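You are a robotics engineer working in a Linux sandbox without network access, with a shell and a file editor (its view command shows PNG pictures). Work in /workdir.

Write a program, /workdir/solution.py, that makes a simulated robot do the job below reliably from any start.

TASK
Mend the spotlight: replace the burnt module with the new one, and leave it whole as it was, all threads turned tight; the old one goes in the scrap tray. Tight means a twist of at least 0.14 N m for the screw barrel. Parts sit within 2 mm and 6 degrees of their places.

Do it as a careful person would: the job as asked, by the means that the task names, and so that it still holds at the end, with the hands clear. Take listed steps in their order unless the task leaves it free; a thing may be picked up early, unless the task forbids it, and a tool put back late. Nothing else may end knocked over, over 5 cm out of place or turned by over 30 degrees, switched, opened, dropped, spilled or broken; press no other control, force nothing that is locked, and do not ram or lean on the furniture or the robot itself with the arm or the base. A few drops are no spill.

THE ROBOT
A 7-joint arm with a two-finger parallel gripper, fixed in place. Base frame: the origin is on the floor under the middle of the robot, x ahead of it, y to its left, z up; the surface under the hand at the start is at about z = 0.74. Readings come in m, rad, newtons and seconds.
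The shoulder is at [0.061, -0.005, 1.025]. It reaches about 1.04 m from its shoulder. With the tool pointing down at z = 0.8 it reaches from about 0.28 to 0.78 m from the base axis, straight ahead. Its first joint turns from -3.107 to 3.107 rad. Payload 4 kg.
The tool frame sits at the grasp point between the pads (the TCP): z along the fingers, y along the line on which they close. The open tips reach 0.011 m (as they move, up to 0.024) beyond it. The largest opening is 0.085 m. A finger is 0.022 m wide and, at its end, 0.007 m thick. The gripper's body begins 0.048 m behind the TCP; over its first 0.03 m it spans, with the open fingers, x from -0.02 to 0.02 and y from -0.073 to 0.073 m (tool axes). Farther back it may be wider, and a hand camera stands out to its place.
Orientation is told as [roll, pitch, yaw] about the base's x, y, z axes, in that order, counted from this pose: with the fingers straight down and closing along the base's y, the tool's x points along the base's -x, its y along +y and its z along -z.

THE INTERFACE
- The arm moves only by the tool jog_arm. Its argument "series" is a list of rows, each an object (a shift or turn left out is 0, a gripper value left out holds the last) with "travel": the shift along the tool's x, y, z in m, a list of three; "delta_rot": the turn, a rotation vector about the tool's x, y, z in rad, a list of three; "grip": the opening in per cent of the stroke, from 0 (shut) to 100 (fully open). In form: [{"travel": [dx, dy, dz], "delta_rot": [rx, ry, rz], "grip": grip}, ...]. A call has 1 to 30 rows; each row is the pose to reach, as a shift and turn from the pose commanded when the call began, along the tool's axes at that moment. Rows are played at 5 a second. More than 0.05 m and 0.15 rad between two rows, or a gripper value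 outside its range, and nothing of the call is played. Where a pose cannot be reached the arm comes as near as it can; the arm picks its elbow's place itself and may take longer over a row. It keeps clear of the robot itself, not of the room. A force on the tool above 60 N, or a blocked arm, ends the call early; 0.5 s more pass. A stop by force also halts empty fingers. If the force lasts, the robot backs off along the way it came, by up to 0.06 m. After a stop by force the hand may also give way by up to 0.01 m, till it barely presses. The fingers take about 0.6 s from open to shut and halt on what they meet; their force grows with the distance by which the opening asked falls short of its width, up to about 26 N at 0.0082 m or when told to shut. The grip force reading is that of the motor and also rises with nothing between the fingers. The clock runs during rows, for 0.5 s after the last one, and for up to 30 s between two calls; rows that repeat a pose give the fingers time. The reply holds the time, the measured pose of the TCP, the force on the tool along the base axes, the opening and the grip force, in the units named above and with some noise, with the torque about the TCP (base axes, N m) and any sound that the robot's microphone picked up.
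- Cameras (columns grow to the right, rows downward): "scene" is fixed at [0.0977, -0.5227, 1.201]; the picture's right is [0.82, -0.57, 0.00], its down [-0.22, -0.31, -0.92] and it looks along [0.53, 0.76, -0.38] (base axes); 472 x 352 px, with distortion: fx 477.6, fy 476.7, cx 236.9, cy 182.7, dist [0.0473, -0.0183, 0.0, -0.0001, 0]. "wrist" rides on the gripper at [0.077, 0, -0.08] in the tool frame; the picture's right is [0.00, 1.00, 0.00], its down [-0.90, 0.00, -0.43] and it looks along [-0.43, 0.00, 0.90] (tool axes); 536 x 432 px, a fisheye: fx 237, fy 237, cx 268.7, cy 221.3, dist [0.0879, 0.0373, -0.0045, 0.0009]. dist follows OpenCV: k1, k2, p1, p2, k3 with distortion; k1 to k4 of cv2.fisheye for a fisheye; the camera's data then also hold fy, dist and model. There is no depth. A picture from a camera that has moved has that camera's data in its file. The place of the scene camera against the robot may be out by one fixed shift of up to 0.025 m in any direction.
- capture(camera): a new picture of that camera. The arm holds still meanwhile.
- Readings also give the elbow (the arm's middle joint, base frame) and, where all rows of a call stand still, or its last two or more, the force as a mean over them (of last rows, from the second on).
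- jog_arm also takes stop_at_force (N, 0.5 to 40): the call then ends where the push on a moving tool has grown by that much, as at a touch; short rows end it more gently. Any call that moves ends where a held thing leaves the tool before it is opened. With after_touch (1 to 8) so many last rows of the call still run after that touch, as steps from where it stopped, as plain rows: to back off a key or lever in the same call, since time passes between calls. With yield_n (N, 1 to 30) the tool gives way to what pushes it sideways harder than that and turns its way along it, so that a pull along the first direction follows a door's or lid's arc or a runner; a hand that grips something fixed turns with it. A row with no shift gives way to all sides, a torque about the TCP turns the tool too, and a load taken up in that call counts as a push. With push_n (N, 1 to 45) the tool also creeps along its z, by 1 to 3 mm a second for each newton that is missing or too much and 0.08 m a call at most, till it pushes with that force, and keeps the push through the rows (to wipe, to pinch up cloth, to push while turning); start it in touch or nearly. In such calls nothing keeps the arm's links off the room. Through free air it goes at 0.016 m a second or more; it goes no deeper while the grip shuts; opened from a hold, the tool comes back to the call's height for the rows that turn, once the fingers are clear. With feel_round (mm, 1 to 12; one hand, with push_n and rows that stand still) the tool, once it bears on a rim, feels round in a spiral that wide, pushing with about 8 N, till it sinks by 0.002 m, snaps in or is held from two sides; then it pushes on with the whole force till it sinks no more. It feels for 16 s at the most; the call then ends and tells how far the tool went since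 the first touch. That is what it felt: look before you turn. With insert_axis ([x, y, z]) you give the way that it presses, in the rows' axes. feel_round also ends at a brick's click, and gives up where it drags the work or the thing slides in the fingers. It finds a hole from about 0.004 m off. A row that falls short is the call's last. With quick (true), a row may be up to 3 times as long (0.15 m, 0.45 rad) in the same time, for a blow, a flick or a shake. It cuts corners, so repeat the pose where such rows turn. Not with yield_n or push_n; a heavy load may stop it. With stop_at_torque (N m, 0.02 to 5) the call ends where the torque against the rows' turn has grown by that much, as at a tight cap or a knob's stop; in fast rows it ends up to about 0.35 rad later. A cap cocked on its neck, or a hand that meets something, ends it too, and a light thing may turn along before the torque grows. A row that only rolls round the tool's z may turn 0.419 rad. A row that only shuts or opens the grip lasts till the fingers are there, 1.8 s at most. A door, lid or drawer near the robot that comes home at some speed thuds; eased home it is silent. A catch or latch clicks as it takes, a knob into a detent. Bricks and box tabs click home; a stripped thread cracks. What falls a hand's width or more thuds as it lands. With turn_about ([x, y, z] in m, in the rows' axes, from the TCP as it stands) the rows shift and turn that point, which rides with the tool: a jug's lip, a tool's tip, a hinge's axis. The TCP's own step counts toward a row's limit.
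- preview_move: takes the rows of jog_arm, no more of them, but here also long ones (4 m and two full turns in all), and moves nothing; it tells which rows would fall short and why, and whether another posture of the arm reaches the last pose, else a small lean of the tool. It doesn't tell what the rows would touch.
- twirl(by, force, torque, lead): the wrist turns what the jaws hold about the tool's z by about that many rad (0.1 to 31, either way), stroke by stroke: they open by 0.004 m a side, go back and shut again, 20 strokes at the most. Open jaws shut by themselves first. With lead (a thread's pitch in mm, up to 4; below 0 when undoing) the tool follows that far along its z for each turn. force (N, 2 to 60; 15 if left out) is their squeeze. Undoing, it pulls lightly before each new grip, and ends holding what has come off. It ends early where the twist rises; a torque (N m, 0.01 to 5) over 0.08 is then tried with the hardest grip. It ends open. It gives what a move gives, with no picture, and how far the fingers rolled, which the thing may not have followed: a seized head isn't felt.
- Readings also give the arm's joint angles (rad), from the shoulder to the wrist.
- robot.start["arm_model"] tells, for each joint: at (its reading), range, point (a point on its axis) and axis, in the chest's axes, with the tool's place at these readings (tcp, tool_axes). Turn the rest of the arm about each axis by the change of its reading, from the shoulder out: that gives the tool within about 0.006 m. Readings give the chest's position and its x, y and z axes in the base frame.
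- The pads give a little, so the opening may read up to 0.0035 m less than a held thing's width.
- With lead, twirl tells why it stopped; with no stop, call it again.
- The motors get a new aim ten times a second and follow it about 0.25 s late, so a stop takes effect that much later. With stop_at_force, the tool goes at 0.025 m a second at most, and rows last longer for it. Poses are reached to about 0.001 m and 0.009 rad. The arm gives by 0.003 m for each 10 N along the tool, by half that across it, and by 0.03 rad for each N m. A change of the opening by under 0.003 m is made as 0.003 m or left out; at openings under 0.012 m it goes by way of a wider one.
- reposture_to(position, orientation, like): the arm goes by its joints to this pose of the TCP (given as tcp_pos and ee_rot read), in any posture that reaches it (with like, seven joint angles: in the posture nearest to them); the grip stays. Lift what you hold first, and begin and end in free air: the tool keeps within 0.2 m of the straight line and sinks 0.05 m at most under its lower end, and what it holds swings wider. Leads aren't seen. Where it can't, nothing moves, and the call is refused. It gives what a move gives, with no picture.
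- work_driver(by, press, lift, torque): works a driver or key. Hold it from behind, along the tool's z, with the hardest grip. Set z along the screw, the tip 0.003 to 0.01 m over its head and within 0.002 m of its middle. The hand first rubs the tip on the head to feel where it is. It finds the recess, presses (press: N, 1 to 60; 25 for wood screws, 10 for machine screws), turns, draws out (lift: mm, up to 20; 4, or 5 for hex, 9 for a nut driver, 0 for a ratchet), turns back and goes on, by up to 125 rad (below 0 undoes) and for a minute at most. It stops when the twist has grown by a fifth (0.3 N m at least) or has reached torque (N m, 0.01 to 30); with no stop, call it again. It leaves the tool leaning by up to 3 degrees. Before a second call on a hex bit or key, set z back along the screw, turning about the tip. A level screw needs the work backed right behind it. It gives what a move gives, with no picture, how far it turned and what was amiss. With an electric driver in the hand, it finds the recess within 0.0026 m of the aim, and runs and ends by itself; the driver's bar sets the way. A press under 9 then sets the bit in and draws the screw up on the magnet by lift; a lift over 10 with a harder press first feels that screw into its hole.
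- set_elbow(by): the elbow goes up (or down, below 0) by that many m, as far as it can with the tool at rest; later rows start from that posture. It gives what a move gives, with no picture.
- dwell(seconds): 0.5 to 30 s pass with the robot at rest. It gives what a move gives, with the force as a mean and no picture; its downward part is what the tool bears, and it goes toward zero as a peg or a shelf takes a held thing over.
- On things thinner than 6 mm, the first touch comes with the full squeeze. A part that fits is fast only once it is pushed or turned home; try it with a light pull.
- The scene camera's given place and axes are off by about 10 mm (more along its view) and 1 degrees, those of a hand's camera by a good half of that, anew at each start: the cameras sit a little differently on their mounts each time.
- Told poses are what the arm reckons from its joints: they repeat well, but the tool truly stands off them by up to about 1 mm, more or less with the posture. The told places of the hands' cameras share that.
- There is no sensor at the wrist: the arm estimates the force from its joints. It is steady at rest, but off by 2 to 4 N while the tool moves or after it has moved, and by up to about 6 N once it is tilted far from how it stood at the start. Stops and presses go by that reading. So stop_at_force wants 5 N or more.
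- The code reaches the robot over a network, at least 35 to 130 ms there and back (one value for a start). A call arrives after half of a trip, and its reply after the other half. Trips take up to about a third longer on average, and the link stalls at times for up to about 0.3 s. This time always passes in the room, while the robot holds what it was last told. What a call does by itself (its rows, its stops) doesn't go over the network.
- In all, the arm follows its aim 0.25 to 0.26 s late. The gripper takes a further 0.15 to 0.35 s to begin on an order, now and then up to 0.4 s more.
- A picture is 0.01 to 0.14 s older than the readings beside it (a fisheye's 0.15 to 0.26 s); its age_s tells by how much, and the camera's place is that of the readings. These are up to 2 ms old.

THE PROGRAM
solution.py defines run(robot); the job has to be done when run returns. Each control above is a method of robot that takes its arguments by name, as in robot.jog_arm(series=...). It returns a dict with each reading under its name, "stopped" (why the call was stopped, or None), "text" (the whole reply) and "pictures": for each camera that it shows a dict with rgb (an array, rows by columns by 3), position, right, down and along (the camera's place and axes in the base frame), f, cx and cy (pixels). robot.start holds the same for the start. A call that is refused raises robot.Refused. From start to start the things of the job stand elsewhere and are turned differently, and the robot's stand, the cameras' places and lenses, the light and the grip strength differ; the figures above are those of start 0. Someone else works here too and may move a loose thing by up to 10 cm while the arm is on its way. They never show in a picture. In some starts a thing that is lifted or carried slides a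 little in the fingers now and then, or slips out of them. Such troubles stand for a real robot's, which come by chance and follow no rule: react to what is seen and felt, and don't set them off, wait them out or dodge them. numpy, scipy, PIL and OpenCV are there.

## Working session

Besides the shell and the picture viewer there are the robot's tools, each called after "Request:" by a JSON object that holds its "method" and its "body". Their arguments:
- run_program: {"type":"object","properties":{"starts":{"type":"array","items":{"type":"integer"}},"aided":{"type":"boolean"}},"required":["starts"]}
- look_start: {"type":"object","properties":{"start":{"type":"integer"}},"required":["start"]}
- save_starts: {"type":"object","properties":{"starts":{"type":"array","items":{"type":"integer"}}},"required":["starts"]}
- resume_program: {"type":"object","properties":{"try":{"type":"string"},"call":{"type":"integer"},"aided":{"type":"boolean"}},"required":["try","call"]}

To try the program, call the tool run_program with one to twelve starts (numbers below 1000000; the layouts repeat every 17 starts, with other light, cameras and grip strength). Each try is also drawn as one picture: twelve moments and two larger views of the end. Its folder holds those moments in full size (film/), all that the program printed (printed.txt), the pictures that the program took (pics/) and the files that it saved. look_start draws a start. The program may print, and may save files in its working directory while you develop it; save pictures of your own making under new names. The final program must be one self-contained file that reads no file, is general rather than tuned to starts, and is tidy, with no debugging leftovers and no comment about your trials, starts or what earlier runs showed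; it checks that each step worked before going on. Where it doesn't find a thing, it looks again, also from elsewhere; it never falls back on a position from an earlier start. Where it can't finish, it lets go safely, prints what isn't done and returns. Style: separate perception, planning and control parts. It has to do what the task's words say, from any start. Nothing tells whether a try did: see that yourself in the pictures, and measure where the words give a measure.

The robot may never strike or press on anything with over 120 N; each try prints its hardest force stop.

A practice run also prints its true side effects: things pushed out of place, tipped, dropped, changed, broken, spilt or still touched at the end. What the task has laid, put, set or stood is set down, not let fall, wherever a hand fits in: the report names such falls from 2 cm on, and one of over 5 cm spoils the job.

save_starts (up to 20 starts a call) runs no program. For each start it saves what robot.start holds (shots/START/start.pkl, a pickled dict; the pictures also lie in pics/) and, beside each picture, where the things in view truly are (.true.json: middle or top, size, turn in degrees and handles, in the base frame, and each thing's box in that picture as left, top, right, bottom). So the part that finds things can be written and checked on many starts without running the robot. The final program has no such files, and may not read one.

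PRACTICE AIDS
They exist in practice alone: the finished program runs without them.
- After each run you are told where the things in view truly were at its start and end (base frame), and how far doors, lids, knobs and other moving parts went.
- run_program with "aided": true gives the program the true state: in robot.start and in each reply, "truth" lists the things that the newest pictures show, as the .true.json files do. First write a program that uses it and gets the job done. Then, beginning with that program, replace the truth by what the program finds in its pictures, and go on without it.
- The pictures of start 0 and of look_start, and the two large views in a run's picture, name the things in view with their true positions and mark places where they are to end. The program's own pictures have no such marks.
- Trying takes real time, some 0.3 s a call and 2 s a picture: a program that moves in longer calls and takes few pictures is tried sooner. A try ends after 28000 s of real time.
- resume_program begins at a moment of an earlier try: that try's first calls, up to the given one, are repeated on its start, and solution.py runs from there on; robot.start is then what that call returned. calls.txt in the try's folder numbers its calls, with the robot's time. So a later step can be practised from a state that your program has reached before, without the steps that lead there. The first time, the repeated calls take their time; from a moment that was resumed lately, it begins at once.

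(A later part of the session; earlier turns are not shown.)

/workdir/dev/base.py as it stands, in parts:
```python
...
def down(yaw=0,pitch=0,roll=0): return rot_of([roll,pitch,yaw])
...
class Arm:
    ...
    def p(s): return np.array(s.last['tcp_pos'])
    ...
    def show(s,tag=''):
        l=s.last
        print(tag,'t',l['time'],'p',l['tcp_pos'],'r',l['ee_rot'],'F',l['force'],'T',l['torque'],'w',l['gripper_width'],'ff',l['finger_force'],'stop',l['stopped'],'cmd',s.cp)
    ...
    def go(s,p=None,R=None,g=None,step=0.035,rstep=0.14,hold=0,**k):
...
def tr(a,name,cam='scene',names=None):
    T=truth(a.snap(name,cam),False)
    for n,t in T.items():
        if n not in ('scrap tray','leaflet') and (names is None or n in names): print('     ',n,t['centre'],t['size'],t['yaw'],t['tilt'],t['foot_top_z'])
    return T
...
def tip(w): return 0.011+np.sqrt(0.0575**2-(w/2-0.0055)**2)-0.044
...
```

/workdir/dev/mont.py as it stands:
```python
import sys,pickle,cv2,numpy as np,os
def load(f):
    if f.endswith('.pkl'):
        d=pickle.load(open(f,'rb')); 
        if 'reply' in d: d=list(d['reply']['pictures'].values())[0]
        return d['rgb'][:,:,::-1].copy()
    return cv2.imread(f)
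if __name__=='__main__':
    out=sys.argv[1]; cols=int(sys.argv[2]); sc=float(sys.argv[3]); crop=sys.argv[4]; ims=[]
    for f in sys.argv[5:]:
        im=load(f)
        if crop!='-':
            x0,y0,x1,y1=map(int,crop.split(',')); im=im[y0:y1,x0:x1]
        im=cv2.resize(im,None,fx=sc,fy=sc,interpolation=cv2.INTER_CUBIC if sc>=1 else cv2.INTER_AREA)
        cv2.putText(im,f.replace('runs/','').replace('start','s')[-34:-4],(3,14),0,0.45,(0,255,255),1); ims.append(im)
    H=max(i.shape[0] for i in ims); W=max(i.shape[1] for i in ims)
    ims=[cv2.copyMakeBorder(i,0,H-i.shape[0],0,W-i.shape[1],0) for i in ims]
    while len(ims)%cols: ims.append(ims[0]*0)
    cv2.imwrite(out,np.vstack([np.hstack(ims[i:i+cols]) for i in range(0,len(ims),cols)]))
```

Request:
{"method": "resume_program", "body": {"try": "005_start0", "call": 102, "aided": true}}

```text
start 0: the program ran to its end; ended at 362 s after 144 calls; force stops 0; side effects: none; picture: runs/006_start0/film.png
truly, at the start (base frame, m): module middle [0.602, 0.33, 0.759], turned -90.0 degrees; frosted lens middle [0.642, 0.13, 0.852], turned -90.0 degrees; screw barrel middle [0.642, 0.13, 0.829], turned -90.0 degrees; scrap tray top [0.549, -0.117, 0.744], turned -114.0 degrees; spotlight body middle [0.642, 0.13, 0.784], turned -90.0 degrees
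truly, at the end (base frame, m): module middle [0.602, 0.33, 0.759], turned -90.0 degrees; reflector cup middle [0.501, 0.33, 0.756], turned -89.0 degrees; frosted lens middle [0.5, 0.232, 0.746], turned -89.0 degrees; module clamp middle [0.589, 0.24, 0.744], turned -90.0 degrees; screw barrel middle [0.499, 0.131, 0.773], turned -85.0 degrees; burnt module middle [0.551, -0.117, 0.745], turned -90.0 degrees; scrap tray top [0.549, -0.117, 0.744], turned -114.0 degrees; spotlight body middle [0.642, 0.13, 0.784], turned -90.0 degrees; leaflet middle [0.851, 0.18, 0.873], turned -94.0 degrees; scrap tray middle [0.549, -0.117, 0.755], turned -114.0 degrees
]
      burnt module [0.642, 0.129, 0.856] [0.038, 0.028, 0.003] -90.0 1 [0.854, 0.857]
      spotlight body [0.642, 0.13, 0.784] [0.062, 0.062, 0.076] -90.0 0 [0.746, 0.822]
 t 332.2 p [0.5507, -0.1176, 0.7734] r [-0.004, -0.003, -1.565] F [1.8, -3.5, -0.1] T [0.53, 0.22, 0.13] w 0.0279 ff 25.7 stop None cmd [ 0.549  -0.117   0.7739]
touch t 335.0 p [0.551, -0.1178, 0.7676] r [-0.004, -0.002, -1.567] F [0.7, -3.3, -0.1] T [0.53, 0.17, 0.16] w 0.0279 ff 25.8 stop stopped in row 10: the force on the tool changed by as much as was asked; the commanded pose now lies on the row's line, as far along as the tool got cmd [ 0.551  -0.1178  0.7676]
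      module [0.602, 0.33, 0.759] [0.038, 0.028, 0.003] -90.0 0 [0.758, 0.761]
      reflector cup [0.501, 0.33, 0.756] [0.046, 0.046, 0.031] -89.0 0 [0.74, 0.771]
      frosted lens [0.5, 0.232, 0.746] [0.047, 0.047, 0.013] -89.0 0 [0.74, 0.753]
      module clamp [0.589, 0.24, 0.744] [0.038, 0.03, 0.009] -90.0 0 [0.74, 0.749]
      screw barrel [0.499, 0.131, 0.773] [0.058, 0.058, 0.066] -85.0 0 [0.74, 0.806]
      burnt module [0.551, -0.117, 0.745] [0.038, 0.028, 0.003] -90.0 0 [0.744, 0.747]
      spotlight body [0.642, 0.13, 0.784] [0.062, 0.062, 0.076] -90.0 0 [0.746, 0.822]
      bulb driver [0.687, -0.362, 0.761] [0.016, 0.009, 0.03] -90.0 0 [0.746, 0.776]
      module [0.602, 0.33, 0.759] [0.038, 0.028, 0.003] -90.0 0 [0.758, 0.761]
      reflector cup [0.501, 0.33, 0.756] [0.046, 0.046, 0.031] -89.0 0 [0.74, 0.771]
      frosted lens [0.5, 0.232, 0.746] [0.047, 0.047, 0.013] -89.0 0 [0.74, 0.753]
      module clamp [0.589, 0.24, 0.744] [0.038, 0.03, 0.009] -90.0 0 [0.74, 0.749]
      screw barrel [0.499, 0.131, 0.773] [0.058, 0.058, 0.066] -85.0 0 [0.74, 0.806]
      burnt module [0.551, -0.117, 0.745] [0.038, 0.028, 0.003] -90.0 0 [0.744, 0.747]
      spotlight body [0.642, 0.13, 0.784] [0.062, 0.062, 0.076] -90.0 0 [0.746, 0.822]
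      module [0.602, 0.33, 0.759] [0.038, 0.028, 0.003] -90.0 0 [0.758, 0.761]
      reflector cup [0.501, 0.33, 0.756] [0.046, 0.046, 0.031] -89.0 0 [0.74, 0.771]
      frosted lens [0.5, 0.232, 0.746] [0.047, 0.047, 0.013] -89.0 0 [0.74, 0.753]
      module clamp [0.589, 0.24, 0.744] [0.038, 0.03, 0.009] -90.0 0 [0.74, 0.749]
      screw barrel [0.499, 0.131, 0.773] [0.058, 0.058, 0.066] -85.0 0 [0.74, 0.806]
      burnt module [0.551, -0.117, 0.745] [0.038, 0.028, 0.003] -90.0 0 [0.744, 0.747]
      spotlight body [0.642, 0.13, 0.784] [0.062, 0.062, 0.076] -90.0 0 [0.746, 0.822]
```

```bash
cd /workdir/runs/006*; grep -v '^      ' printed.txt | cut -c1-150 | head -50; python3 ../../dev/mont.py ../../v/a.png 4 2.5 190,130,350,330 cup[0124].pkl clamp[0124].pkl;  python3 ../../dev/mont.py ../../v/b.png 4 2.5 190,110,350,290 mod[0124].pkl body[0124].pkl;  python3 ../../dev/mont.py ../../v/c.png 4 2 170,170,370,340 {lens,cup,clamp,mod}{g1,g2,p1,p2}.pkl
```

```text
   settle [ 0.3  -0.3  -0.19] [ 0.4  -0.3   0.11]
   settle [ 0.4  -0.3   0.11] [-0.6   0.5   0.01]
   settle [-0.6   0.5   0.01] [ 0.2  -0.4   0.21]
at t 194.8 p [0.6418, 0.1304, 0.8714] r [0.002, -0.005, 0.002] F [1.7, -3.0, -0.9] T [0.26, 0.2, 0.07] w 0.0592 ff 0.0 stop None cmd [0.6421 0.1299 0.
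shut t 196.7 p [0.6418, 0.1305, 0.8717] r [0.004, -0.005, 0.002] F [1.7, -3.0, -0.9] T [0.26, 0.2, 0.08] w 0.0469 ff 25.7 stop None cmd [0.6421 0.1299
up t 198.8 p [0.6412, 0.1304, 0.8836] r [0.004, -0.005, 0.002] F [0.1, -3.0, -1.9] T [0.58, -0.2, 0.13] w 0.0469 ff 26.0 stop None cmd [0.642  0.13   
 t 203.4 p [0.5, 0.231, 0.772] r [0.003, -0.007, 0.002] F [-0.8, -3.6, -1.5] T [0.72, -0.05, 0.08] w 0.0469 ff 26.3 stop None cmd [0.5    0.23   0.772
touch t 206.2 p [0.5005, 0.2313, 0.7667] r [0.003, -0.005, 0.002] F [-0.2, -3.2, 0.7] T [0.58, 0.01, 0.09] w 0.0469 ff 25.3 stop stopped in row 10: th
   settle [1.     1.4    0.5723] [-0.7    -0.6    -0.5277]
   settle [-0.7    -0.6    -0.5277] [0.     0.4    0.7723]
   settle [0.     0.4    0.7723] [ 0.9    -0.4    -0.6277]
at t 234.5 p [0.6411, 0.1304, 0.8604] r [0.0, -0.002, -0.002] F [3.0, -3.5, -0.4] T [0.49, 0.56, 0.06] w 0.0585 ff 0.1 stop None cmd [0.6423 0.1312 0.
shut t 236.5 p [0.6411, 0.1303, 0.8601] r [0.0, 0.0, -0.003] F [3.2, -3.4, -0.5] T [0.49, 0.54, 0.09] w 0.0462 ff 25.6 stop None cmd [0.6423 0.1312 0.
up t 238.5 p [0.6416, 0.1288, 0.8711] r [0.0, 0.0, -0.003] F [-0.2, -2.1, -1.8] T [0.3, -0.03, 0.01] w 0.0462 ff 25.8 stop None cmd [0.642  0.13   0.8
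 t 243.5 p [0.5003, 0.3299, 0.7875] r [0.002, 0.003, -0.002] F [1.0, -2.6, -1.8] T [0.42, 0.1, 0.14] w 0.0462 ff 26.0 stop None cmd [0.5    0.33   0.7
touch t 246.3 p [0.5007, 0.3298, 0.7818] r [0.002, 0.003, -0.002] F [1.6, -3.4, -0.5] T [0.57, 0.27, 0.12] w 0.0462 ff 25.3 stop stopped in row 10: th
   settle [1.6    0.5    0.1098] [-0.5    -0.4    -0.2902]
   settle [-0.5    -0.4    -0.2902] [ 0.      0.6    -0.5902]
   settle [ 0.      0.6    -0.5902] [-0.5    -0.5     1.0098]
at t 277.7 p [0.6425, 0.1305, 0.8397] r [-0.004, 0.0, -1.574] F [-1.0, -5.4, -1.1] T [0.84, -0.09, 0.19] w 0.0425 ff 0.1 stop None cmd [0.6431 0.1307 
shut t 279.6 p [0.642, 0.1303, 0.8398] r [0.002, -0.004, -1.576] F [-0.4, -4.3, -1.4] T [0.46, -0.07, 0.17] w 0.0299 ff 26.0 stop None cmd [0.6431 0.1
up t 281.8 p [0.6411, 0.1296, 0.8532] r [0.0, -0.002, -1.576] F [2.3, -3.0, -0.9] T [0.57, 0.37, 0.01] w 0.0299 ff 26.0 stop None cmd [0.642  0.13   0
 t 286.0 p [0.5893, 0.2401, 0.7719] r [0.002, -0.002, -1.576] F [1.5, -3.2, -0.4] T [0.53, 0.23, 0.18] w 0.0299 ff 25.5 stop None cmd [0.59   0.24   0
touch t 289.0 p [0.5887, 0.2402, 0.764] r [0.002, -0.002, -1.576] F [2.4, -3.3, 1.4] T [0.4, 0.18, 0.11] w 0.0299 ff 26.3 stop stopped in row 11: the 
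   settle [-0.9    -0.2     0.1683] [-0.1     0.8    -0.2317]
   settle [-0.1     0.8    -0.2317] [ 0.4     0.     -0.4317]
   settle [ 0.4     0.     -0.4317] [ 0.1    -0.5    -0.0317]
at t 323.3 p [0.6419, 0.1305, 0.8339] r [-0.002, 0.0, -1.563] F [1.5, -4.2, -1.8] T [0.68, 0.28, 0.24] w 0.0405 ff 0.1 stop None cmd [0.6414 0.1306 0.
shut t 325.1 p [0.642, 0.1306, 0.8325] r [-0.002, 0.0, -1.563] F [0.9, -4.0, -1.1] T [0.67, 0.13, 0.15] w 0.0279 ff 25.8 stop None cmd [0.6414 0.1306 
up t 327.2 p [0.6429, 0.1298, 0.8462] r [-0.002, 0.0, -1.563] F [1.1, -2.1, -1.1] T [0.48, 0.15, 0.05] w 0.0279 ff 25.7 stop None cmd [0.642  0.13   0
 t 332.2 p [0.5507, -0.1176, 0.7734] r [-0.004, -0.003, -1.565] F [1.8, -3.5, -0.1] T [0.53, 0.22, 0.13] w 0.0279 ff 25.7 stop None cmd [ 0.549  -0.11
touch t 335.0 p [0.551, -0.1178, 0.7676] r [-0.004, -0.002, -1.567] F [0.7, -3.3, -0.1] T [0.53, 0.17, 0.16] w 0.0279 ff 25.8 stop stopped in row 10: 
```

View /workdir/v/a.png

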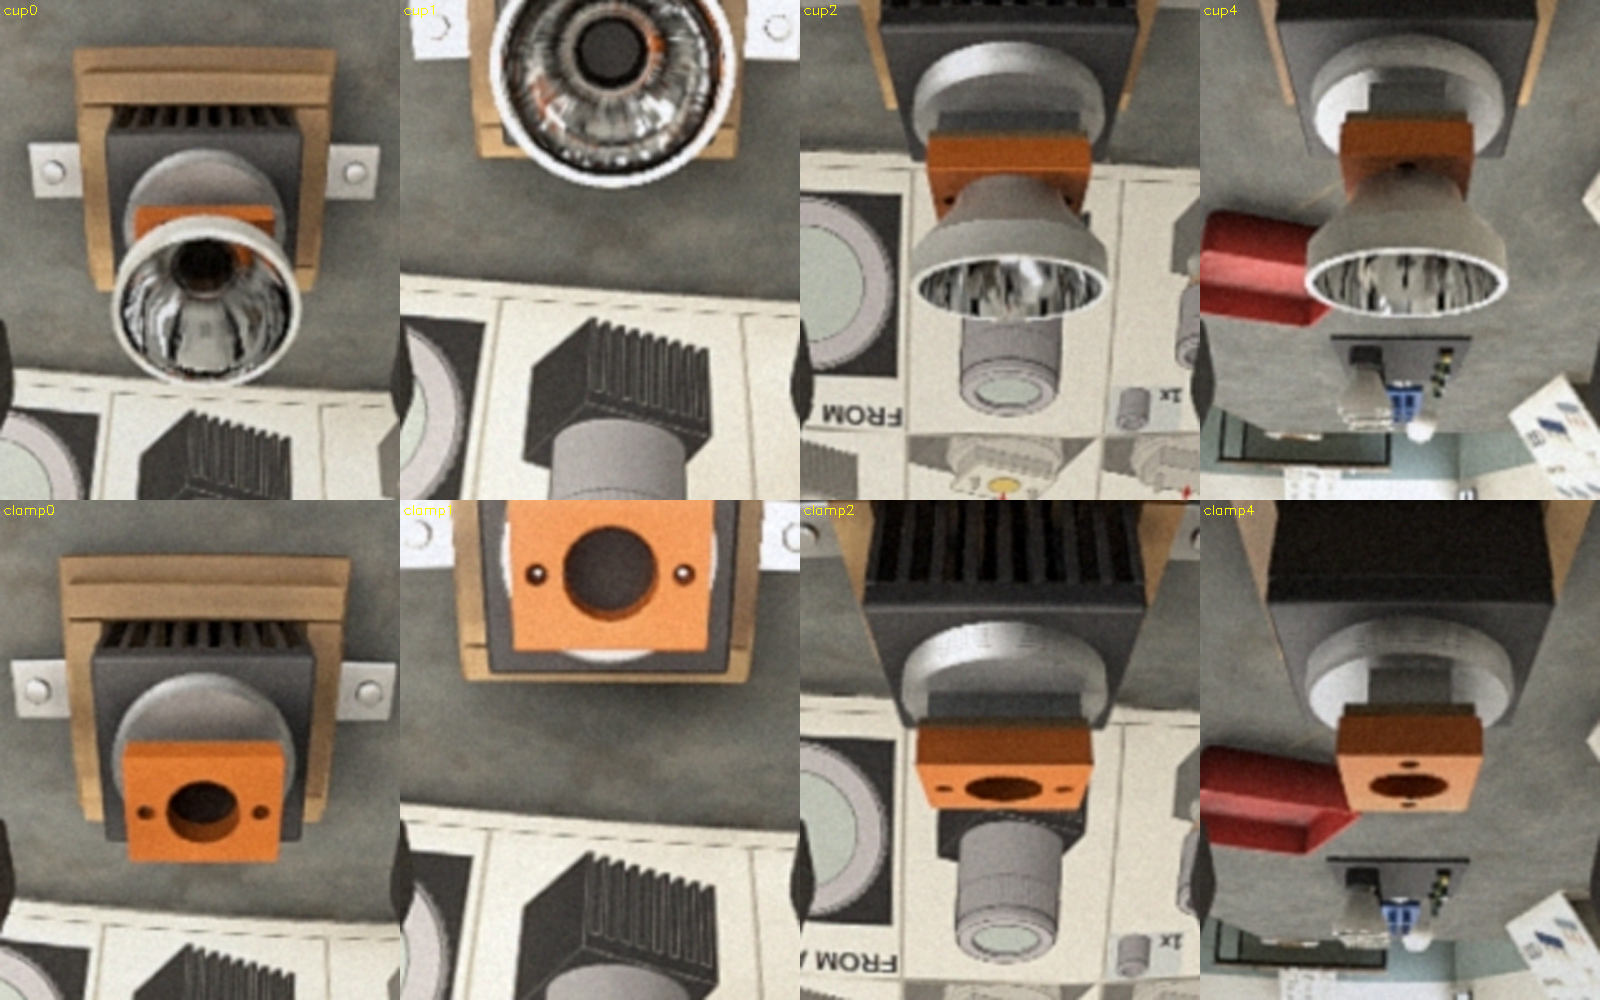

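View /workdir/v/b.png

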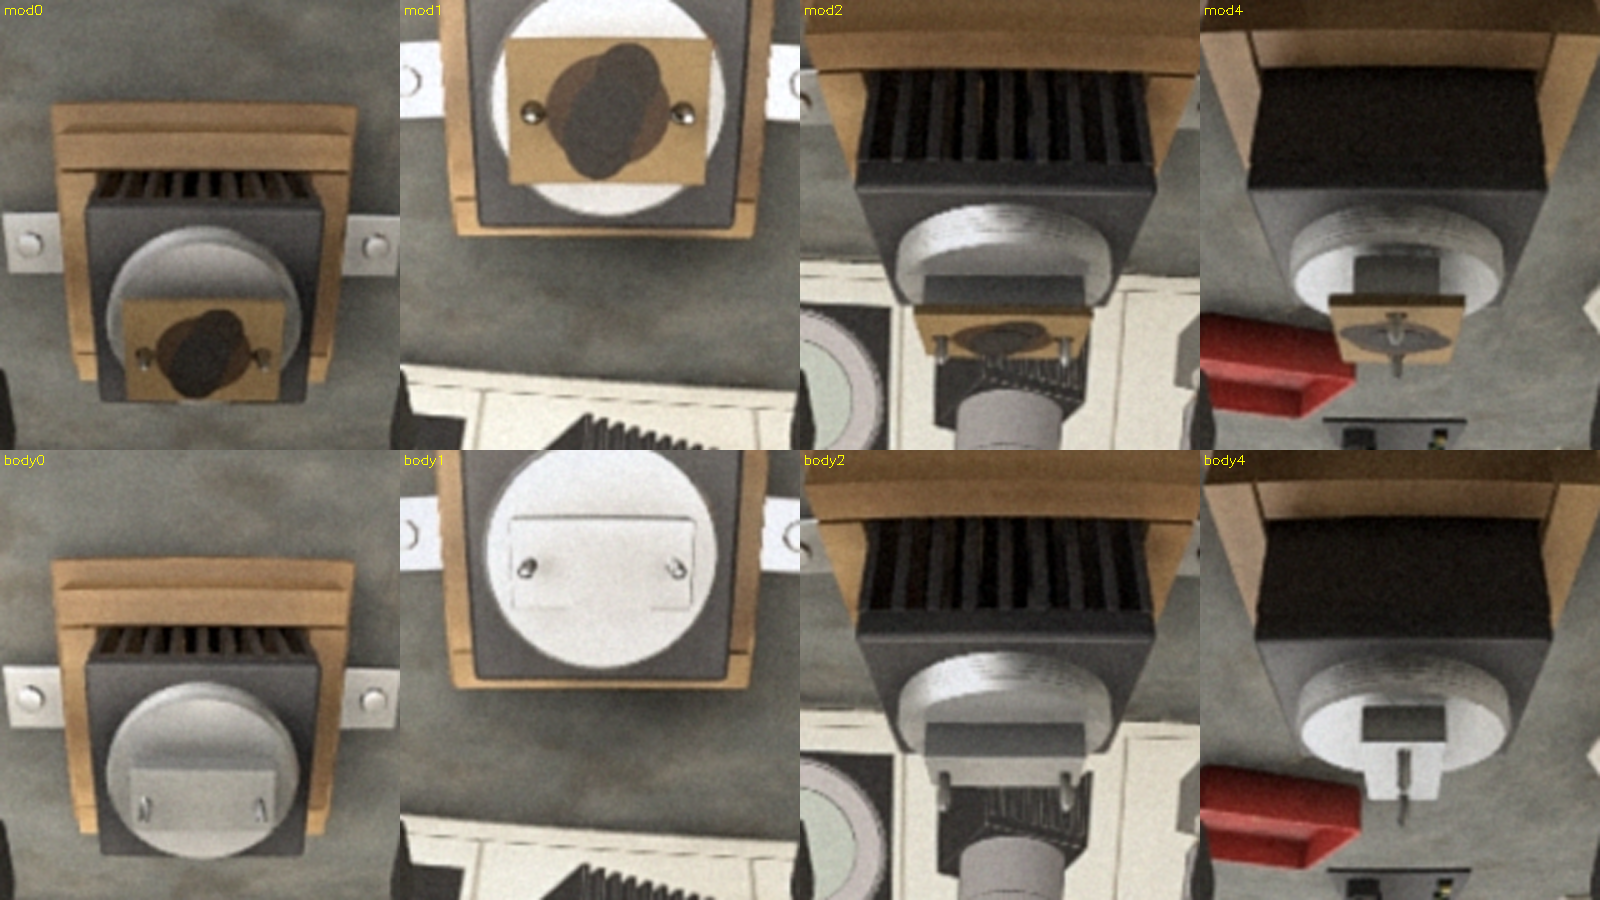

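View /workdir/v/c.png

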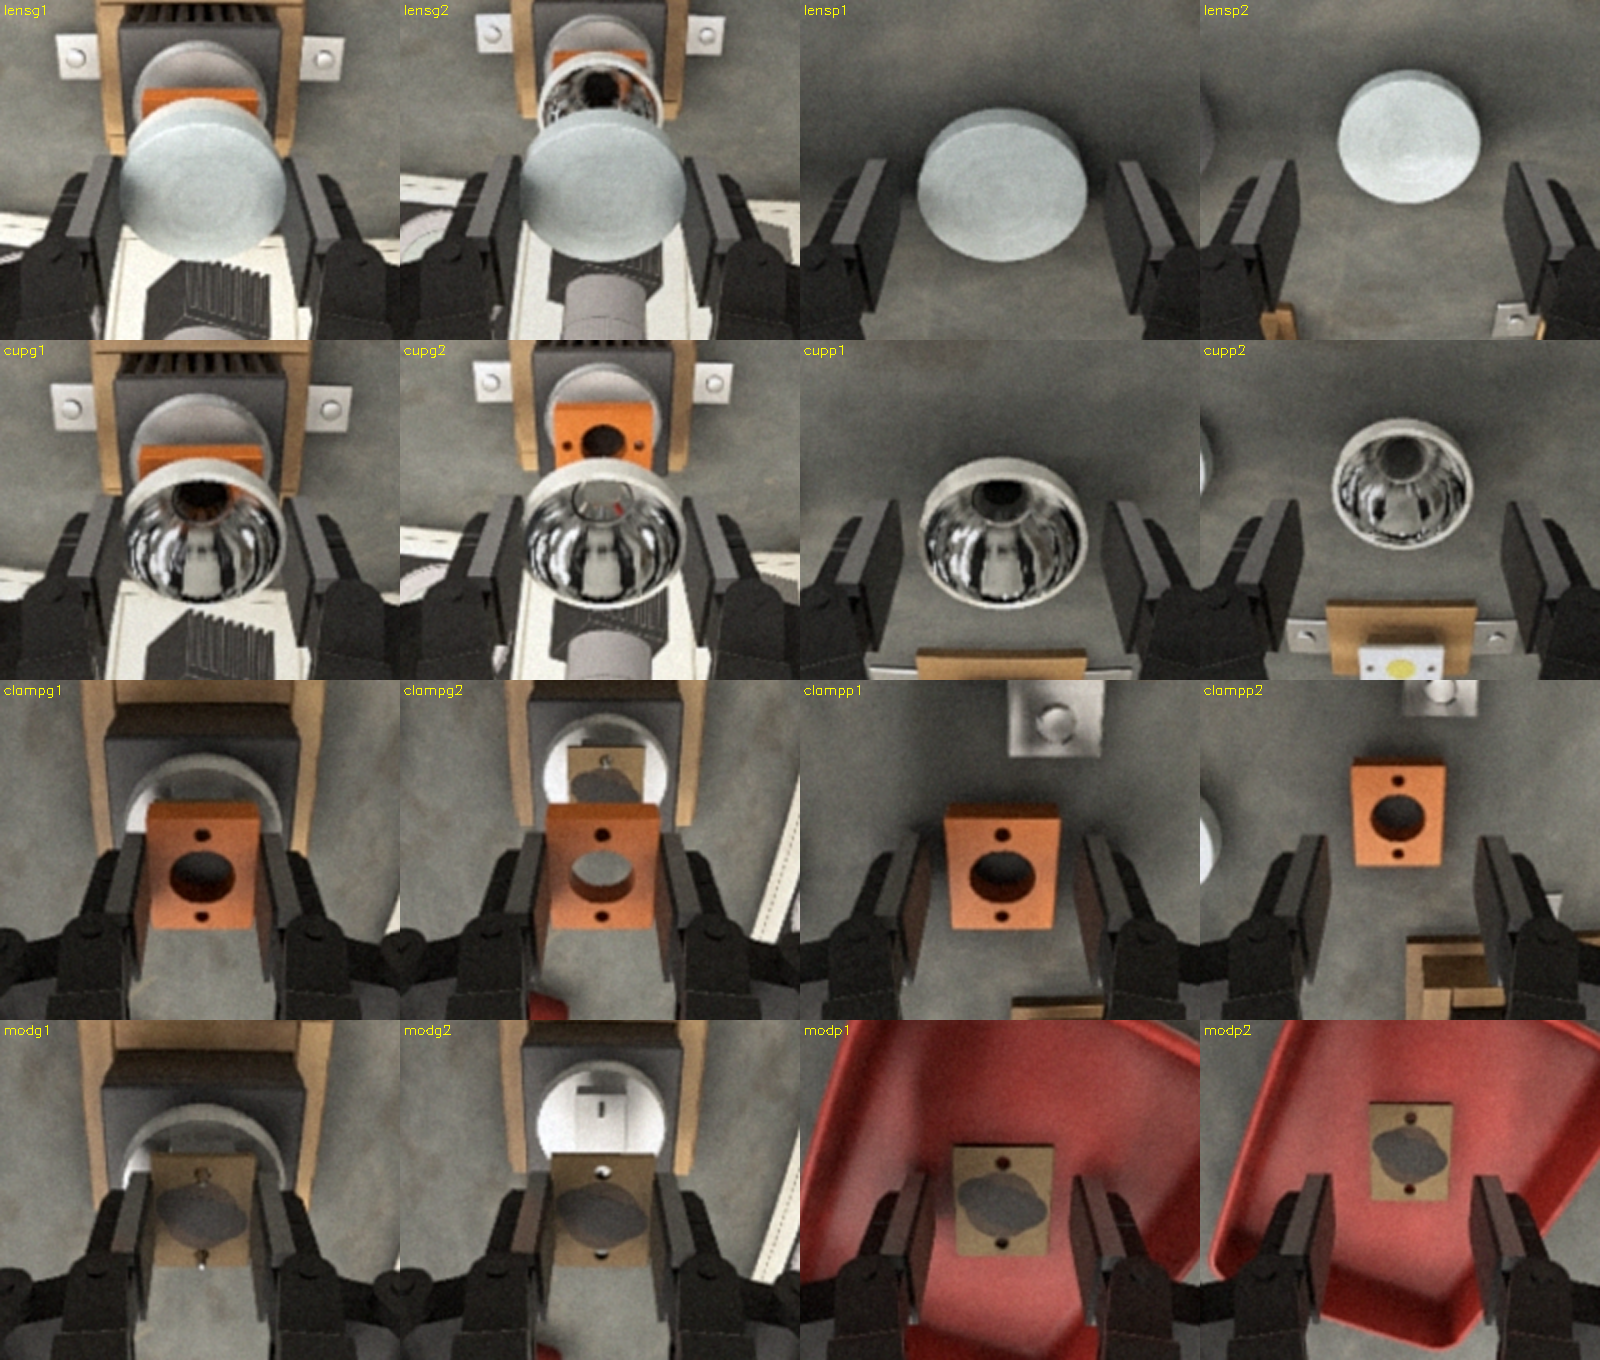

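```bash
cd /workdir; tail -1 runs/006_start0/calls.txt; cat > dev/e2.py <<'E'
def pk(a,c,ztip,w,yaw,name,tn):
    z=ztip+tip(w)
    a.go([c[0],c[1],max(a.cp[2],0.88)],down(yaw))
    a.go([c[0],c[1],z+0.03],down(yaw),g=(w+0.012)/0.085*100); a.go([c[0],c[1],z],step=0.01);  a.show('at')
    a.go(g=0); a.show('shut')
    a.go([c[0],c[1],z+0.03],step=0.01); tr(a,name+'g2','wrist',[tn])
    return z
def ins(a,c,z,w,name,tn,h=0.014):
    a.go([a.cp[0],a.cp[1],z+h+0.02])
    a.go([c[0],c[1],z+h+0.02]); a.go([c[0],c[1],z+h]); tr(a,name+'p0','wrist',[tn]); a.show()
    a.go([c[0],c[1],z-0.003],step=0.001 if h<0.02 else 0.004,stop_at_force=6); a.show('touch'); print('dz',a.p[2]-z); tr(a,name+'p1','wrist',[tn])
    a.go(g=(w+0.012)/0.085*100); a.go([c[0],c[1],z+0.03]); tr(a,name+'p2','wrist',[tn,'spotlight body'])
    a.go([c[0],c[1],0.9])
def run(robot):
    a=Arm(robot)
    c=np.array([0.642,0.13])
    z=pk(a,[0.602,0.33],0.755,0.028,-np.pi/2,'mod','module'); ins(a,c,z+0.813-0.758,0.028,'mod','module')
    z=pk(a,[0.589,0.24],0.742,0.03,-np.pi/2,'clamp','module clamp'); ins(a,c,z+0.816-0.74,0.03,'clamp','module clamp')
    z=pk(a,[0.501,0.33],0.760,0.046,0,'cup','reflector cup'); ins(a,c,z+0.818-0.74,0.046,'cup','reflector cup')
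    z=pk(a,[0.5,0.2317],0.745,0.047,0,'lens','frosted lens'); ins(a,c,z+0.845-0.74,0.047,'lens','frosted lens')
    z=pk(a,[0.499,0.131],0.765,0.058,0,'barrel','screw barrel'); ins(a,c,z+0.801-0.74,0.058,'barrel','screw barrel',0.065)
E
cat dev/base.py dev/e2.py > solution.py
```

```text
246 361.7 s capture
```

Request:
{"method": "resume_program", "body": {"try": "006_start0", "call": 246, "aided": true}}

```text
start 0: the program ran to its end; ended at 464 s after 80 calls; force stops 0; side effects: none; picture: runs/007_start0/film.png
truly, at the start (base frame, m): module middle [0.602, 0.33, 0.759], turned -90.0 degrees; frosted lens middle [0.642, 0.13, 0.852], turned -90.0 degrees; screw barrel middle [0.642, 0.13, 0.829], turned -90.0 degrees; scrap tray top [0.549, -0.117, 0.744], turned -114.0 degrees; spotlight body middle [0.642, 0.13, 0.784], turned -90.0 degrees
truly, at the end (base frame, m): frosted lens middle [0.641, 0.131, 0.853], turned -89.0 degrees; screw barrel middle [0.642, 0.13, 0.834], turned -85.0 degrees; burnt module middle [0.551, -0.118, 0.745], turned -90.0 degrees; scrap tray top [0.549, -0.117, 0.744], turned -114.0 degrees; spotlight body middle [0.642, 0.13, 0.784], turned -90.0 degrees; leaflet middle [0.851, 0.18, 0.873], turned -94.0 degrees; scrap tray middle [0.549, -0.117, 0.755], turned -114.0 degrees
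.0 0 [0.819, 0.85]
      reflector cup [0.641, 0.131, 0.835] [0.046, 0.046, 0.031] -89.0 0 [0.819, 0.85]
      spotlight body [0.642, 0.13, 0.784] [0.062, 0.062, 0.076] -90.0 0 [0.746, 0.822]
at t 428.8 p [0.5, 0.231, 0.7662] r [-0.002, 0.002, 0.002] F [1.8, -4.3, -0.5] T [0.6, 0.39, 0.19] w 0.0581 ff 0.1 stop None cmd [0.5    0.2317 0.7666]
shut t 430.5 p [0.4998, 0.2311, 0.7665] r [-0.002, 0.002, 0.002] F [1.7, -4.1, -0.4] T [0.59, 0.4, 0.19] w 0.0469 ff 25.7 stop None cmd [0.5    0.2317 0.7666]
      frosted lens [0.501, 0.232, 0.777] [0.047, 0.047, 0.013] -89.0 0 [0.771, 0.784]
      frosted lens [0.643, 0.131, 0.865] [0.047, 0.047, 0.013] -89.0 0 [0.859, 0.872]
 t 436.1 p [0.6424, 0.1303, 0.8853] r [0.0, 0.002, 0.002] F [1.7, -3.5, -0.5] T [0.56, 0.27, 0.16] w 0.0469 ff 25.7 stop None cmd [0.642  0.13   0.8856]
touch t 440.8 p [0.6421, 0.1296, 0.8727] r [-0.002, 0.002, 0.002] F [1.1, -3.6, -0.6] T [0.6, 0.23, 0.12] w 0.0469 ff 25.6 stop stopped in row 18: the force on the tool changed by as much as was asked; the commanded pose now lies on the row's line, as far along as the tool got cmd [0.6421 0.1296 0.8727]
dz 0.00109001922725116
      frosted lens [0.643, 0.13, 0.853] [0.047, 0.047, 0.013] -89.0 0 [0.846, 0.859]
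      frosted lens [0.643, 0.13, 0.853] [0.047, 0.047, 0.013] -89.0 0 [0.846, 0.859]
      spotlight body [0.642, 0.13, 0.784] [0.062, 0.062, 0.076] -90.0 0 [0.746, 0.822]
at t 448.6 p [0.4988, 0.1316, 0.7837] r [-0.002, 0.002, -0.007] F [-0.6, -5.0, -0.5] T [0.74, -0.01, 0.15] w 0.0707 ff 0.1 stop None cmd [0.499  0.131  0.7845]
shut t 450.4 p [0.4988, 0.1315, 0.7839] r [0.0, 0.002, -0.007] F [-0.9, -4.7, -0.6] T [0.68, -0.05, 0.17] w 0.0581 ff 25.6 stop None cmd [0.499  0.131  0.7845]
      screw barrel [0.499, 0.132, 0.803] [0.058, 0.058, 0.066] -85.0 0 [0.77, 0.836]
      screw barrel [0.643, 0.13, 0.899] [0.058, 0.058, 0.066] -85.0 0 [0.866, 0.932]
 t 456.0 p [0.6422, 0.1302, 0.9104] r [0.0, 0.002, -0.005] F [1.2, -3.9, -2.3] T [0.51, 0.17, 0.03] w 0.0581 ff 25.6 stop None cmd [0.642  0.13   0.9105]
touch t 460.1 p [0.642, 0.1301, 0.8444] r [-0.002, 0.002, -0.007] F [1.1, -2.2, 1.5] T [0.16, 0.35, 0.15] w 0.0581 ff 26.0 stop None cmd [0.642  0.13   0.8425]
dz -0.0010785670536077596
      screw barrel [0.642, 0.13, 0.834] [0.058, 0.058, 0.066] -85.0 0 [0.801, 0.867]
      screw barrel [0.642, 0.13, 0.834] [0.058, 0.058, 0.066] -85.0 0 [0.801, 0.867]
      spotlight body [0.642, 0.13, 0.784] [0.062, 0.062, 0.076] -90.0 0 [0.746, 0.822]
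```

```bash
cd /workdir/runs/007*; cut -c1-160 printed.txt | head -32;  python3 ../../dev/mont.py ../../v/c.png 5 1.5 170,170,370,370 {mod,clamp,cup,lens,barrel}p0.pkl {mod,clamp,cup,lens,barrel}p1.pkl {mod,clamp,cup,lens,barrel}p2.pkl
```

```text
at t 371.3 p [0.6023, 0.3297, 0.7788] r [-0.002, -0.002, -1.569] F [1.7, -3.4, -1.4] T [0.65, 0.22, 0.04] w 0.0405 ff 0.1 stop None cmd [0.602  0.33   0.7789]
shut t 372.7 p [0.6023, 0.3298, 0.779] r [-0.002, -0.002, -1.569] F [1.6, -3.2, -1.1] T [0.64, 0.23, 0.05] w 0.0279 ff 25.9 stop None cmd [0.602  0.33   0.7789]
      module [0.602, 0.33, 0.79] [0.038, 0.028, 0.003] -90.0 1 [0.788, 0.792]
      module [0.642, 0.13, 0.829] [0.038, 0.028, 0.003] -90.0 1 [0.828, 0.831]
 t 378.0 p [0.642, 0.1291, 0.8488] r [0.0, 0.0, -1.571] F [1.5, -1.8, -2.6] T [0.45, 0.24, 0.12] w 0.0279 ff 25.9 stop None cmd [0.642  0.13   0.8479]
touch t 382.3 p [0.642, 0.1293, 0.8338] r [0.0, 0.0, -1.571] F [1.3, -3.5, 2.1] T [0.55, 0.39, 0.25] w 0.0279 ff 25.9 stop None cmd [0.642  0.13   0.8309]
dz -6.826883245170112e-05
      module [0.642, 0.13, 0.815] [0.038, 0.028, 0.003] -90.0 1 [0.813, 0.816]
      module [0.642, 0.13, 0.814] [0.038, 0.028, 0.003] -90.0 0 [0.813, 0.816]
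      spotlight body [0.642, 0.13, 0.784] [0.062, 0.062, 0.076] -90.0 0 [0.746, 0.822]
at t 389.5 p [0.5892, 0.2395, 0.7659] r [0.0, -0.002, -1.571] F [0.8, -3.2, -0.7] T [0.5, 0.11, 0.13] w 0.0428 ff 0.0 stop None cmd [0.589  0.24   0.7657]
shut t 390.8 p [0.5891, 0.2396, 0.7659] r [0.0, -0.002, -1.571] F [0.8, -3.1, -0.7] T [0.5, 0.1, 0.13] w 0.0299 ff 26.1 stop None cmd [0.589  0.24   0.7657]
      module clamp [0.589, 0.24, 0.775] [0.038, 0.03, 0.009] -90.0 0 [0.77, 0.779]
      module clamp [0.642, 0.13, 0.834] [0.038, 0.03, 0.009] -90.0 1 [0.829, 0.839]
 t 395.9 p [0.6419, 0.1296, 0.8565] r [0.005, -0.002, -1.573] F [1.9, -3.5, -1.5] T [0.55, 0.33, 0.1] w 0.0299 ff 25.8 stop None cmd [0.642  0.13   0.8557]
touch t 400.2 p [0.6421, 0.1293, 0.8441] r [0.003, -0.003, -1.573] F [-0.4, -2.5, 0.7] T [0.42, 0.05, 0.12] w 0.0299 ff 26.1 stop stopped in row 18: the force o
dz 0.0023902124849687345
      module clamp [0.642, 0.13, 0.822] [0.038, 0.03, 0.009] -90.0 1 [0.817, 0.827]
      module clamp [0.642, 0.13, 0.822] [0.038, 0.03, 0.009] -90.0 0 [0.817, 0.826]
      spotlight body [0.642, 0.13, 0.784] [0.062, 0.062, 0.076] -90.0 0 [0.746, 0.822]
at t 409.3 p [0.5007, 0.3297, 0.7822] r [0.003, -0.002, 0.004] F [1.5, -2.0, -1.0] T [0.34, 0.16, 0.04] w 0.0585 ff 0.1 stop None cmd [0.501  0.33   0.7818]
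shut t 411.3 p [0.5007, 0.3298, 0.7824] r [0.003, -0.002, 0.005] F [1.6, -2.1, -0.8] T [0.33, 0.19, 0.06] w 0.0462 ff 25.7 stop None cmd [0.501  0.33   0.7818]
      reflector cup [0.5, 0.331, 0.785] [0.046, 0.046, 0.031] -89.0 0 [0.77, 0.801]
      reflector cup [0.641, 0.13, 0.846] [0.046, 0.046, 0.031] -89.0 0 [0.831, 0.862]
 t 416.9 p [0.6418, 0.1299, 0.8731] r [0.003, -0.002, 0.003] F [2.2, -3.6, -1.1] T [0.61, 0.43, 0.19] w 0.0462 ff 25.5 stop None cmd [0.642  0.13   0.8738]
touch t 421.1 p [0.6419, 0.1302, 0.8618] r [0.003, -0.002, 0.003] F [1.2, -2.8, 0.7] T [0.44, 0.3, 0.21] w 0.0462 ff 25.8 stop stopped in row 17: the force on t
dz 0.0020277442494834874
      reflector cup [0.641, 0.131, 0.835] [0.046, 0.046, 0.031] -89.0 0 [0.819, 0.85]
      reflector cup [0.641, 0.131, 0.835] [0.046, 0.046, 0.031] -89.0 0 [0.819, 0.85]
      spotlight body [0.642, 0.13, 0.784] [0.062, 0.062, 0.076] -90.0 0 [0.746, 0.822]
at t 428.8 p [0.5, 0.231, 0.7662] r [-0.002, 0.002, 0.002] F [1.8, -4.3, -0.5] T [0.6, 0.39, 0.19] w 0.0581 ff 0.1 stop None cmd [0.5    0.2317 0.7666]
shut t 430.5 p [0.4998, 0.2311, 0.7665] r [-0.002, 0.002, 0.002] F [1.7, -4.1, -0.4] T [0.59, 0.4, 0.19] w 0.0469 ff 25.7 stop None cmd [0.5    0.2317 0.7666]
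```

View /workdir/v/c.png

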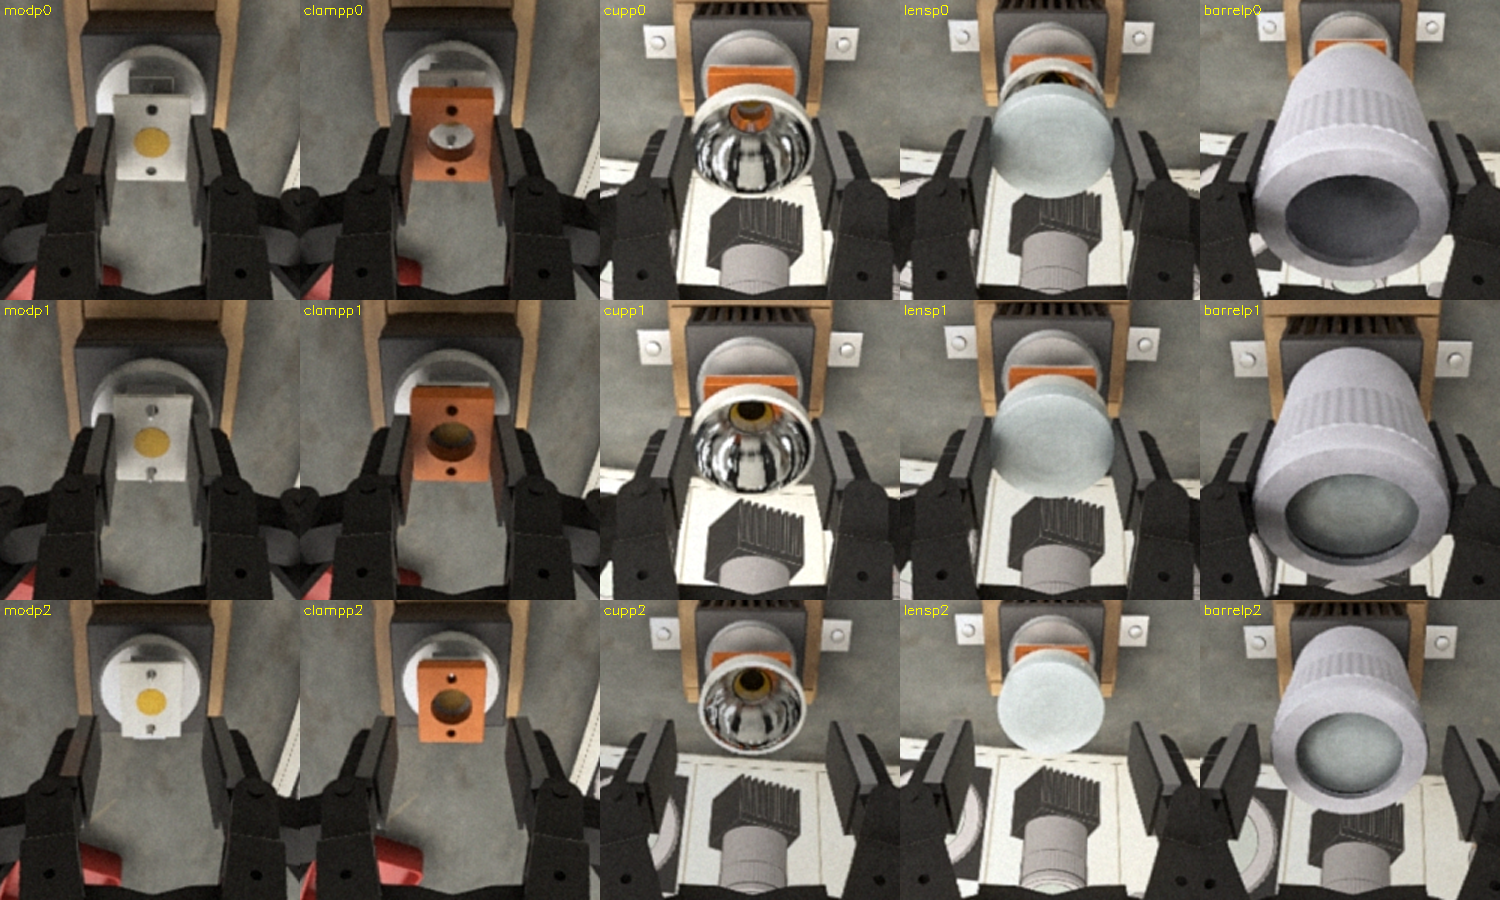

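```bash
cd /workdir; awk '$2>394 && $2<403' runs/007_start0/calls.txt; cat > dev/e2.py <<'E'
def extra(a): print('   >>',[l for l in a.last['text'].split('\n') if not l.startswith(('time','tcp','ee_','force','torque','gripper','finger_','joint','elbow','chest'))])
def run(robot):
    a=Arm(robot); a.show()
    p=a.p
    for i in range(1,13):
        a.go(p-[0,0,0.001*i],hold=2); a.show(); extra(a); tr(a,'x','wrist',['module clamp'])
    p=a.cp
    for i in range(1,13):
        a.go(p+[0,0,0.0015*i],hold=2); a.show(); extra(a); tr(a,'x','wrist',['module clamp','spotlight body'])
E
cat dev/base.py dev/e2.py > solution.py
```

```text
270 395.1 s jog_arm
271 395.9 s jog_arm
272 396.0 s capture
273 400.2 s jog_arm
274 400.3 s capture
275 401.5 s jog_arm
276 402.3 s jog_arm
277 402.5 s capture
```

Request:
{"method": "resume_program", "body": {"try": "007_start0", "call": 273, "aided": true}}

```text
start 0: the program ran to its end; ended at 433 s after 48 calls; force stops 0; side effects: spot clamp is still touched; picture: runs/008_start0/film.png
truly, at the start (base frame, m): module middle [0.602, 0.33, 0.759], turned -90.0 degrees; frosted lens middle [0.642, 0.13, 0.852], turned -90.0 degrees; screw barrel middle [0.642, 0.13, 0.829], turned -90.0 degrees; scrap tray top [0.549, -0.117, 0.744], turned -114.0 degrees; spotlight body middle [0.642, 0.13, 0.784], turned -90.0 degrees
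truly, at the end (base frame, m): module middle [0.643, 0.13, 0.821], turned -90.0 degrees; reflector cup middle [0.5, 0.33, 0.756], turned -89.0 degrees; frosted lens middle [0.5, 0.231, 0.746], turned -89.0 degrees; module clamp middle [0.642, 0.13, 0.827], turned -90.0 degrees; screw barrel middle [0.499, 0.131, 0.773], turned -85.0 degrees; burnt module middle [0.551, -0.118, 0.745], turned -90.0 degrees; scrap tray top [0.549, -0.117, 0.744], turned -114.0 degrees; spotlight body middle [0.642, 0.13, 0.79], turned -90.0 degrees; leaflet middle [0.851, 0.18, 0.873], turned -94.0 degrees; scrap tray middle [0.549, -0.117, 0.755], turned -114.0 degrees
51, -0.03, 0.08] w 0.0299 ff 25.6 stop None cmd [0.6421 0.1292 0.8404]
   >> ['mean force: [1.0, -2.32, 2.31]']
      module clamp [0.643, 0.13, 0.821] [0.038, 0.03, 0.009] -90.0 0 [0.816, 0.825]
      spotlight body [0.643, 0.13, 0.784] [0.062, 0.062, 0.076] -90.0 0 [0.746, 0.822]
 t 426.0 p [0.6422, 0.1294, 0.8414] r [0.009, 0.0, -1.573] F [1.1, -2.5, -0.2] T [0.51, -0.02, 0.09] w 0.0299 ff 26.0 stop None cmd [0.6421 0.1292 0.8419]
   >> ['mean force: [1.72, -2.51, 0.3]']
      module clamp [0.642, 0.13, 0.821] [0.038, 0.03, 0.009] -90.0 0 [0.816, 0.825]
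      spotlight body [0.642, 0.13, 0.784] [0.062, 0.062, 0.076] -90.0 0 [0.746, 0.822]
 t 427.4 p [0.6422, 0.1294, 0.8418] r [0.004, -0.004, -1.573] F [1.4, -2.1, -4.2] T [0.4, 0.25, 0.1] w 0.0299 ff 26.1 stop None cmd [0.6421 0.1292 0.8434]
   >> ['mean force: [1.4, -2.05, -3.71]']
      module clamp [0.642, 0.13, 0.821] [0.038, 0.03, 0.009] -90.0 0 [0.816, 0.826]
      spotlight body [0.642, 0.13, 0.784] [0.062, 0.062, 0.076] -90.0 0 [0.746, 0.823]
 t 428.7 p [0.6423, 0.1294, 0.8433] r [0.005, -0.004, -1.573] F [0.6, -2.5, -3.9] T [0.56, 0.18, 0.07] w 0.0299 ff 25.6 stop None cmd [0.6421 0.1292 0.8449]
   >> ['mean force: [0.63, -2.52, -3.91]']
      module clamp [0.642, 0.13, 0.822] [0.038, 0.03, 0.009] -90.0 0 [0.818, 0.827]
      spotlight body [0.642, 0.13, 0.786] [0.062, 0.062, 0.076] -90.0 0 [0.747, 0.824]
 t 430.1 p [0.6422, 0.1293, 0.8451] r [0.005, -0.004, -1.573] F [0.8, -2.3, -4.0] T [0.46, 0.25, 0.17] w 0.0299 ff 25.5 stop None cmd [0.6421 0.1292 0.8464]
   >> ['mean force: [0.73, -2.18, -4.01]']
      module clamp [0.642, 0.13, 0.824] [0.038, 0.03, 0.009] -90.0 0 [0.82, 0.829]
      spotlight body [0.642, 0.13, 0.788] [0.062, 0.062, 0.076] -90.0 0 [0.749, 0.826]
 t 431.5 p [0.6421, 0.1294, 0.8469] r [0.005, -0.004, -1.573] F [0.4, -2.1, -3.4] T [0.41, 0.25, 0.15] w 0.0299 ff 25.2 stop None cmd [0.6421 0.1292 0.8479]
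   >> ['mean force: [0.39, -2.16, -3.57]']
      module clamp [0.642, 0.13, 0.826] [0.038, 0.03, 0.009] -90.0 0 [0.821, 0.831]
      spotlight body [0.642, 0.13, 0.789] [0.062, 0.062, 0.076] -90.0 0 [0.751, 0.828]
 t 432.8 p [0.6419, 0.1294, 0.8478] r [0.005, -0.004, -1.573] F [0.5, -1.9, -3.7] T [0.39, 0.17, 0.08] w 0.0299 ff 25.8 stop None cmd [0.6421 0.1292 0.8494]
   >> ['mean force: [0.54, -1.96, -3.73]']
      module clamp [0.642, 0.13, 0.827] [0.038, 0.03, 0.009] -90.0 0 [0.823, 0.832]
      spotlight body [0.642, 0.13, 0.79] [0.062, 0.062, 0.076] -90.0 0 [0.752, 0.829]
```

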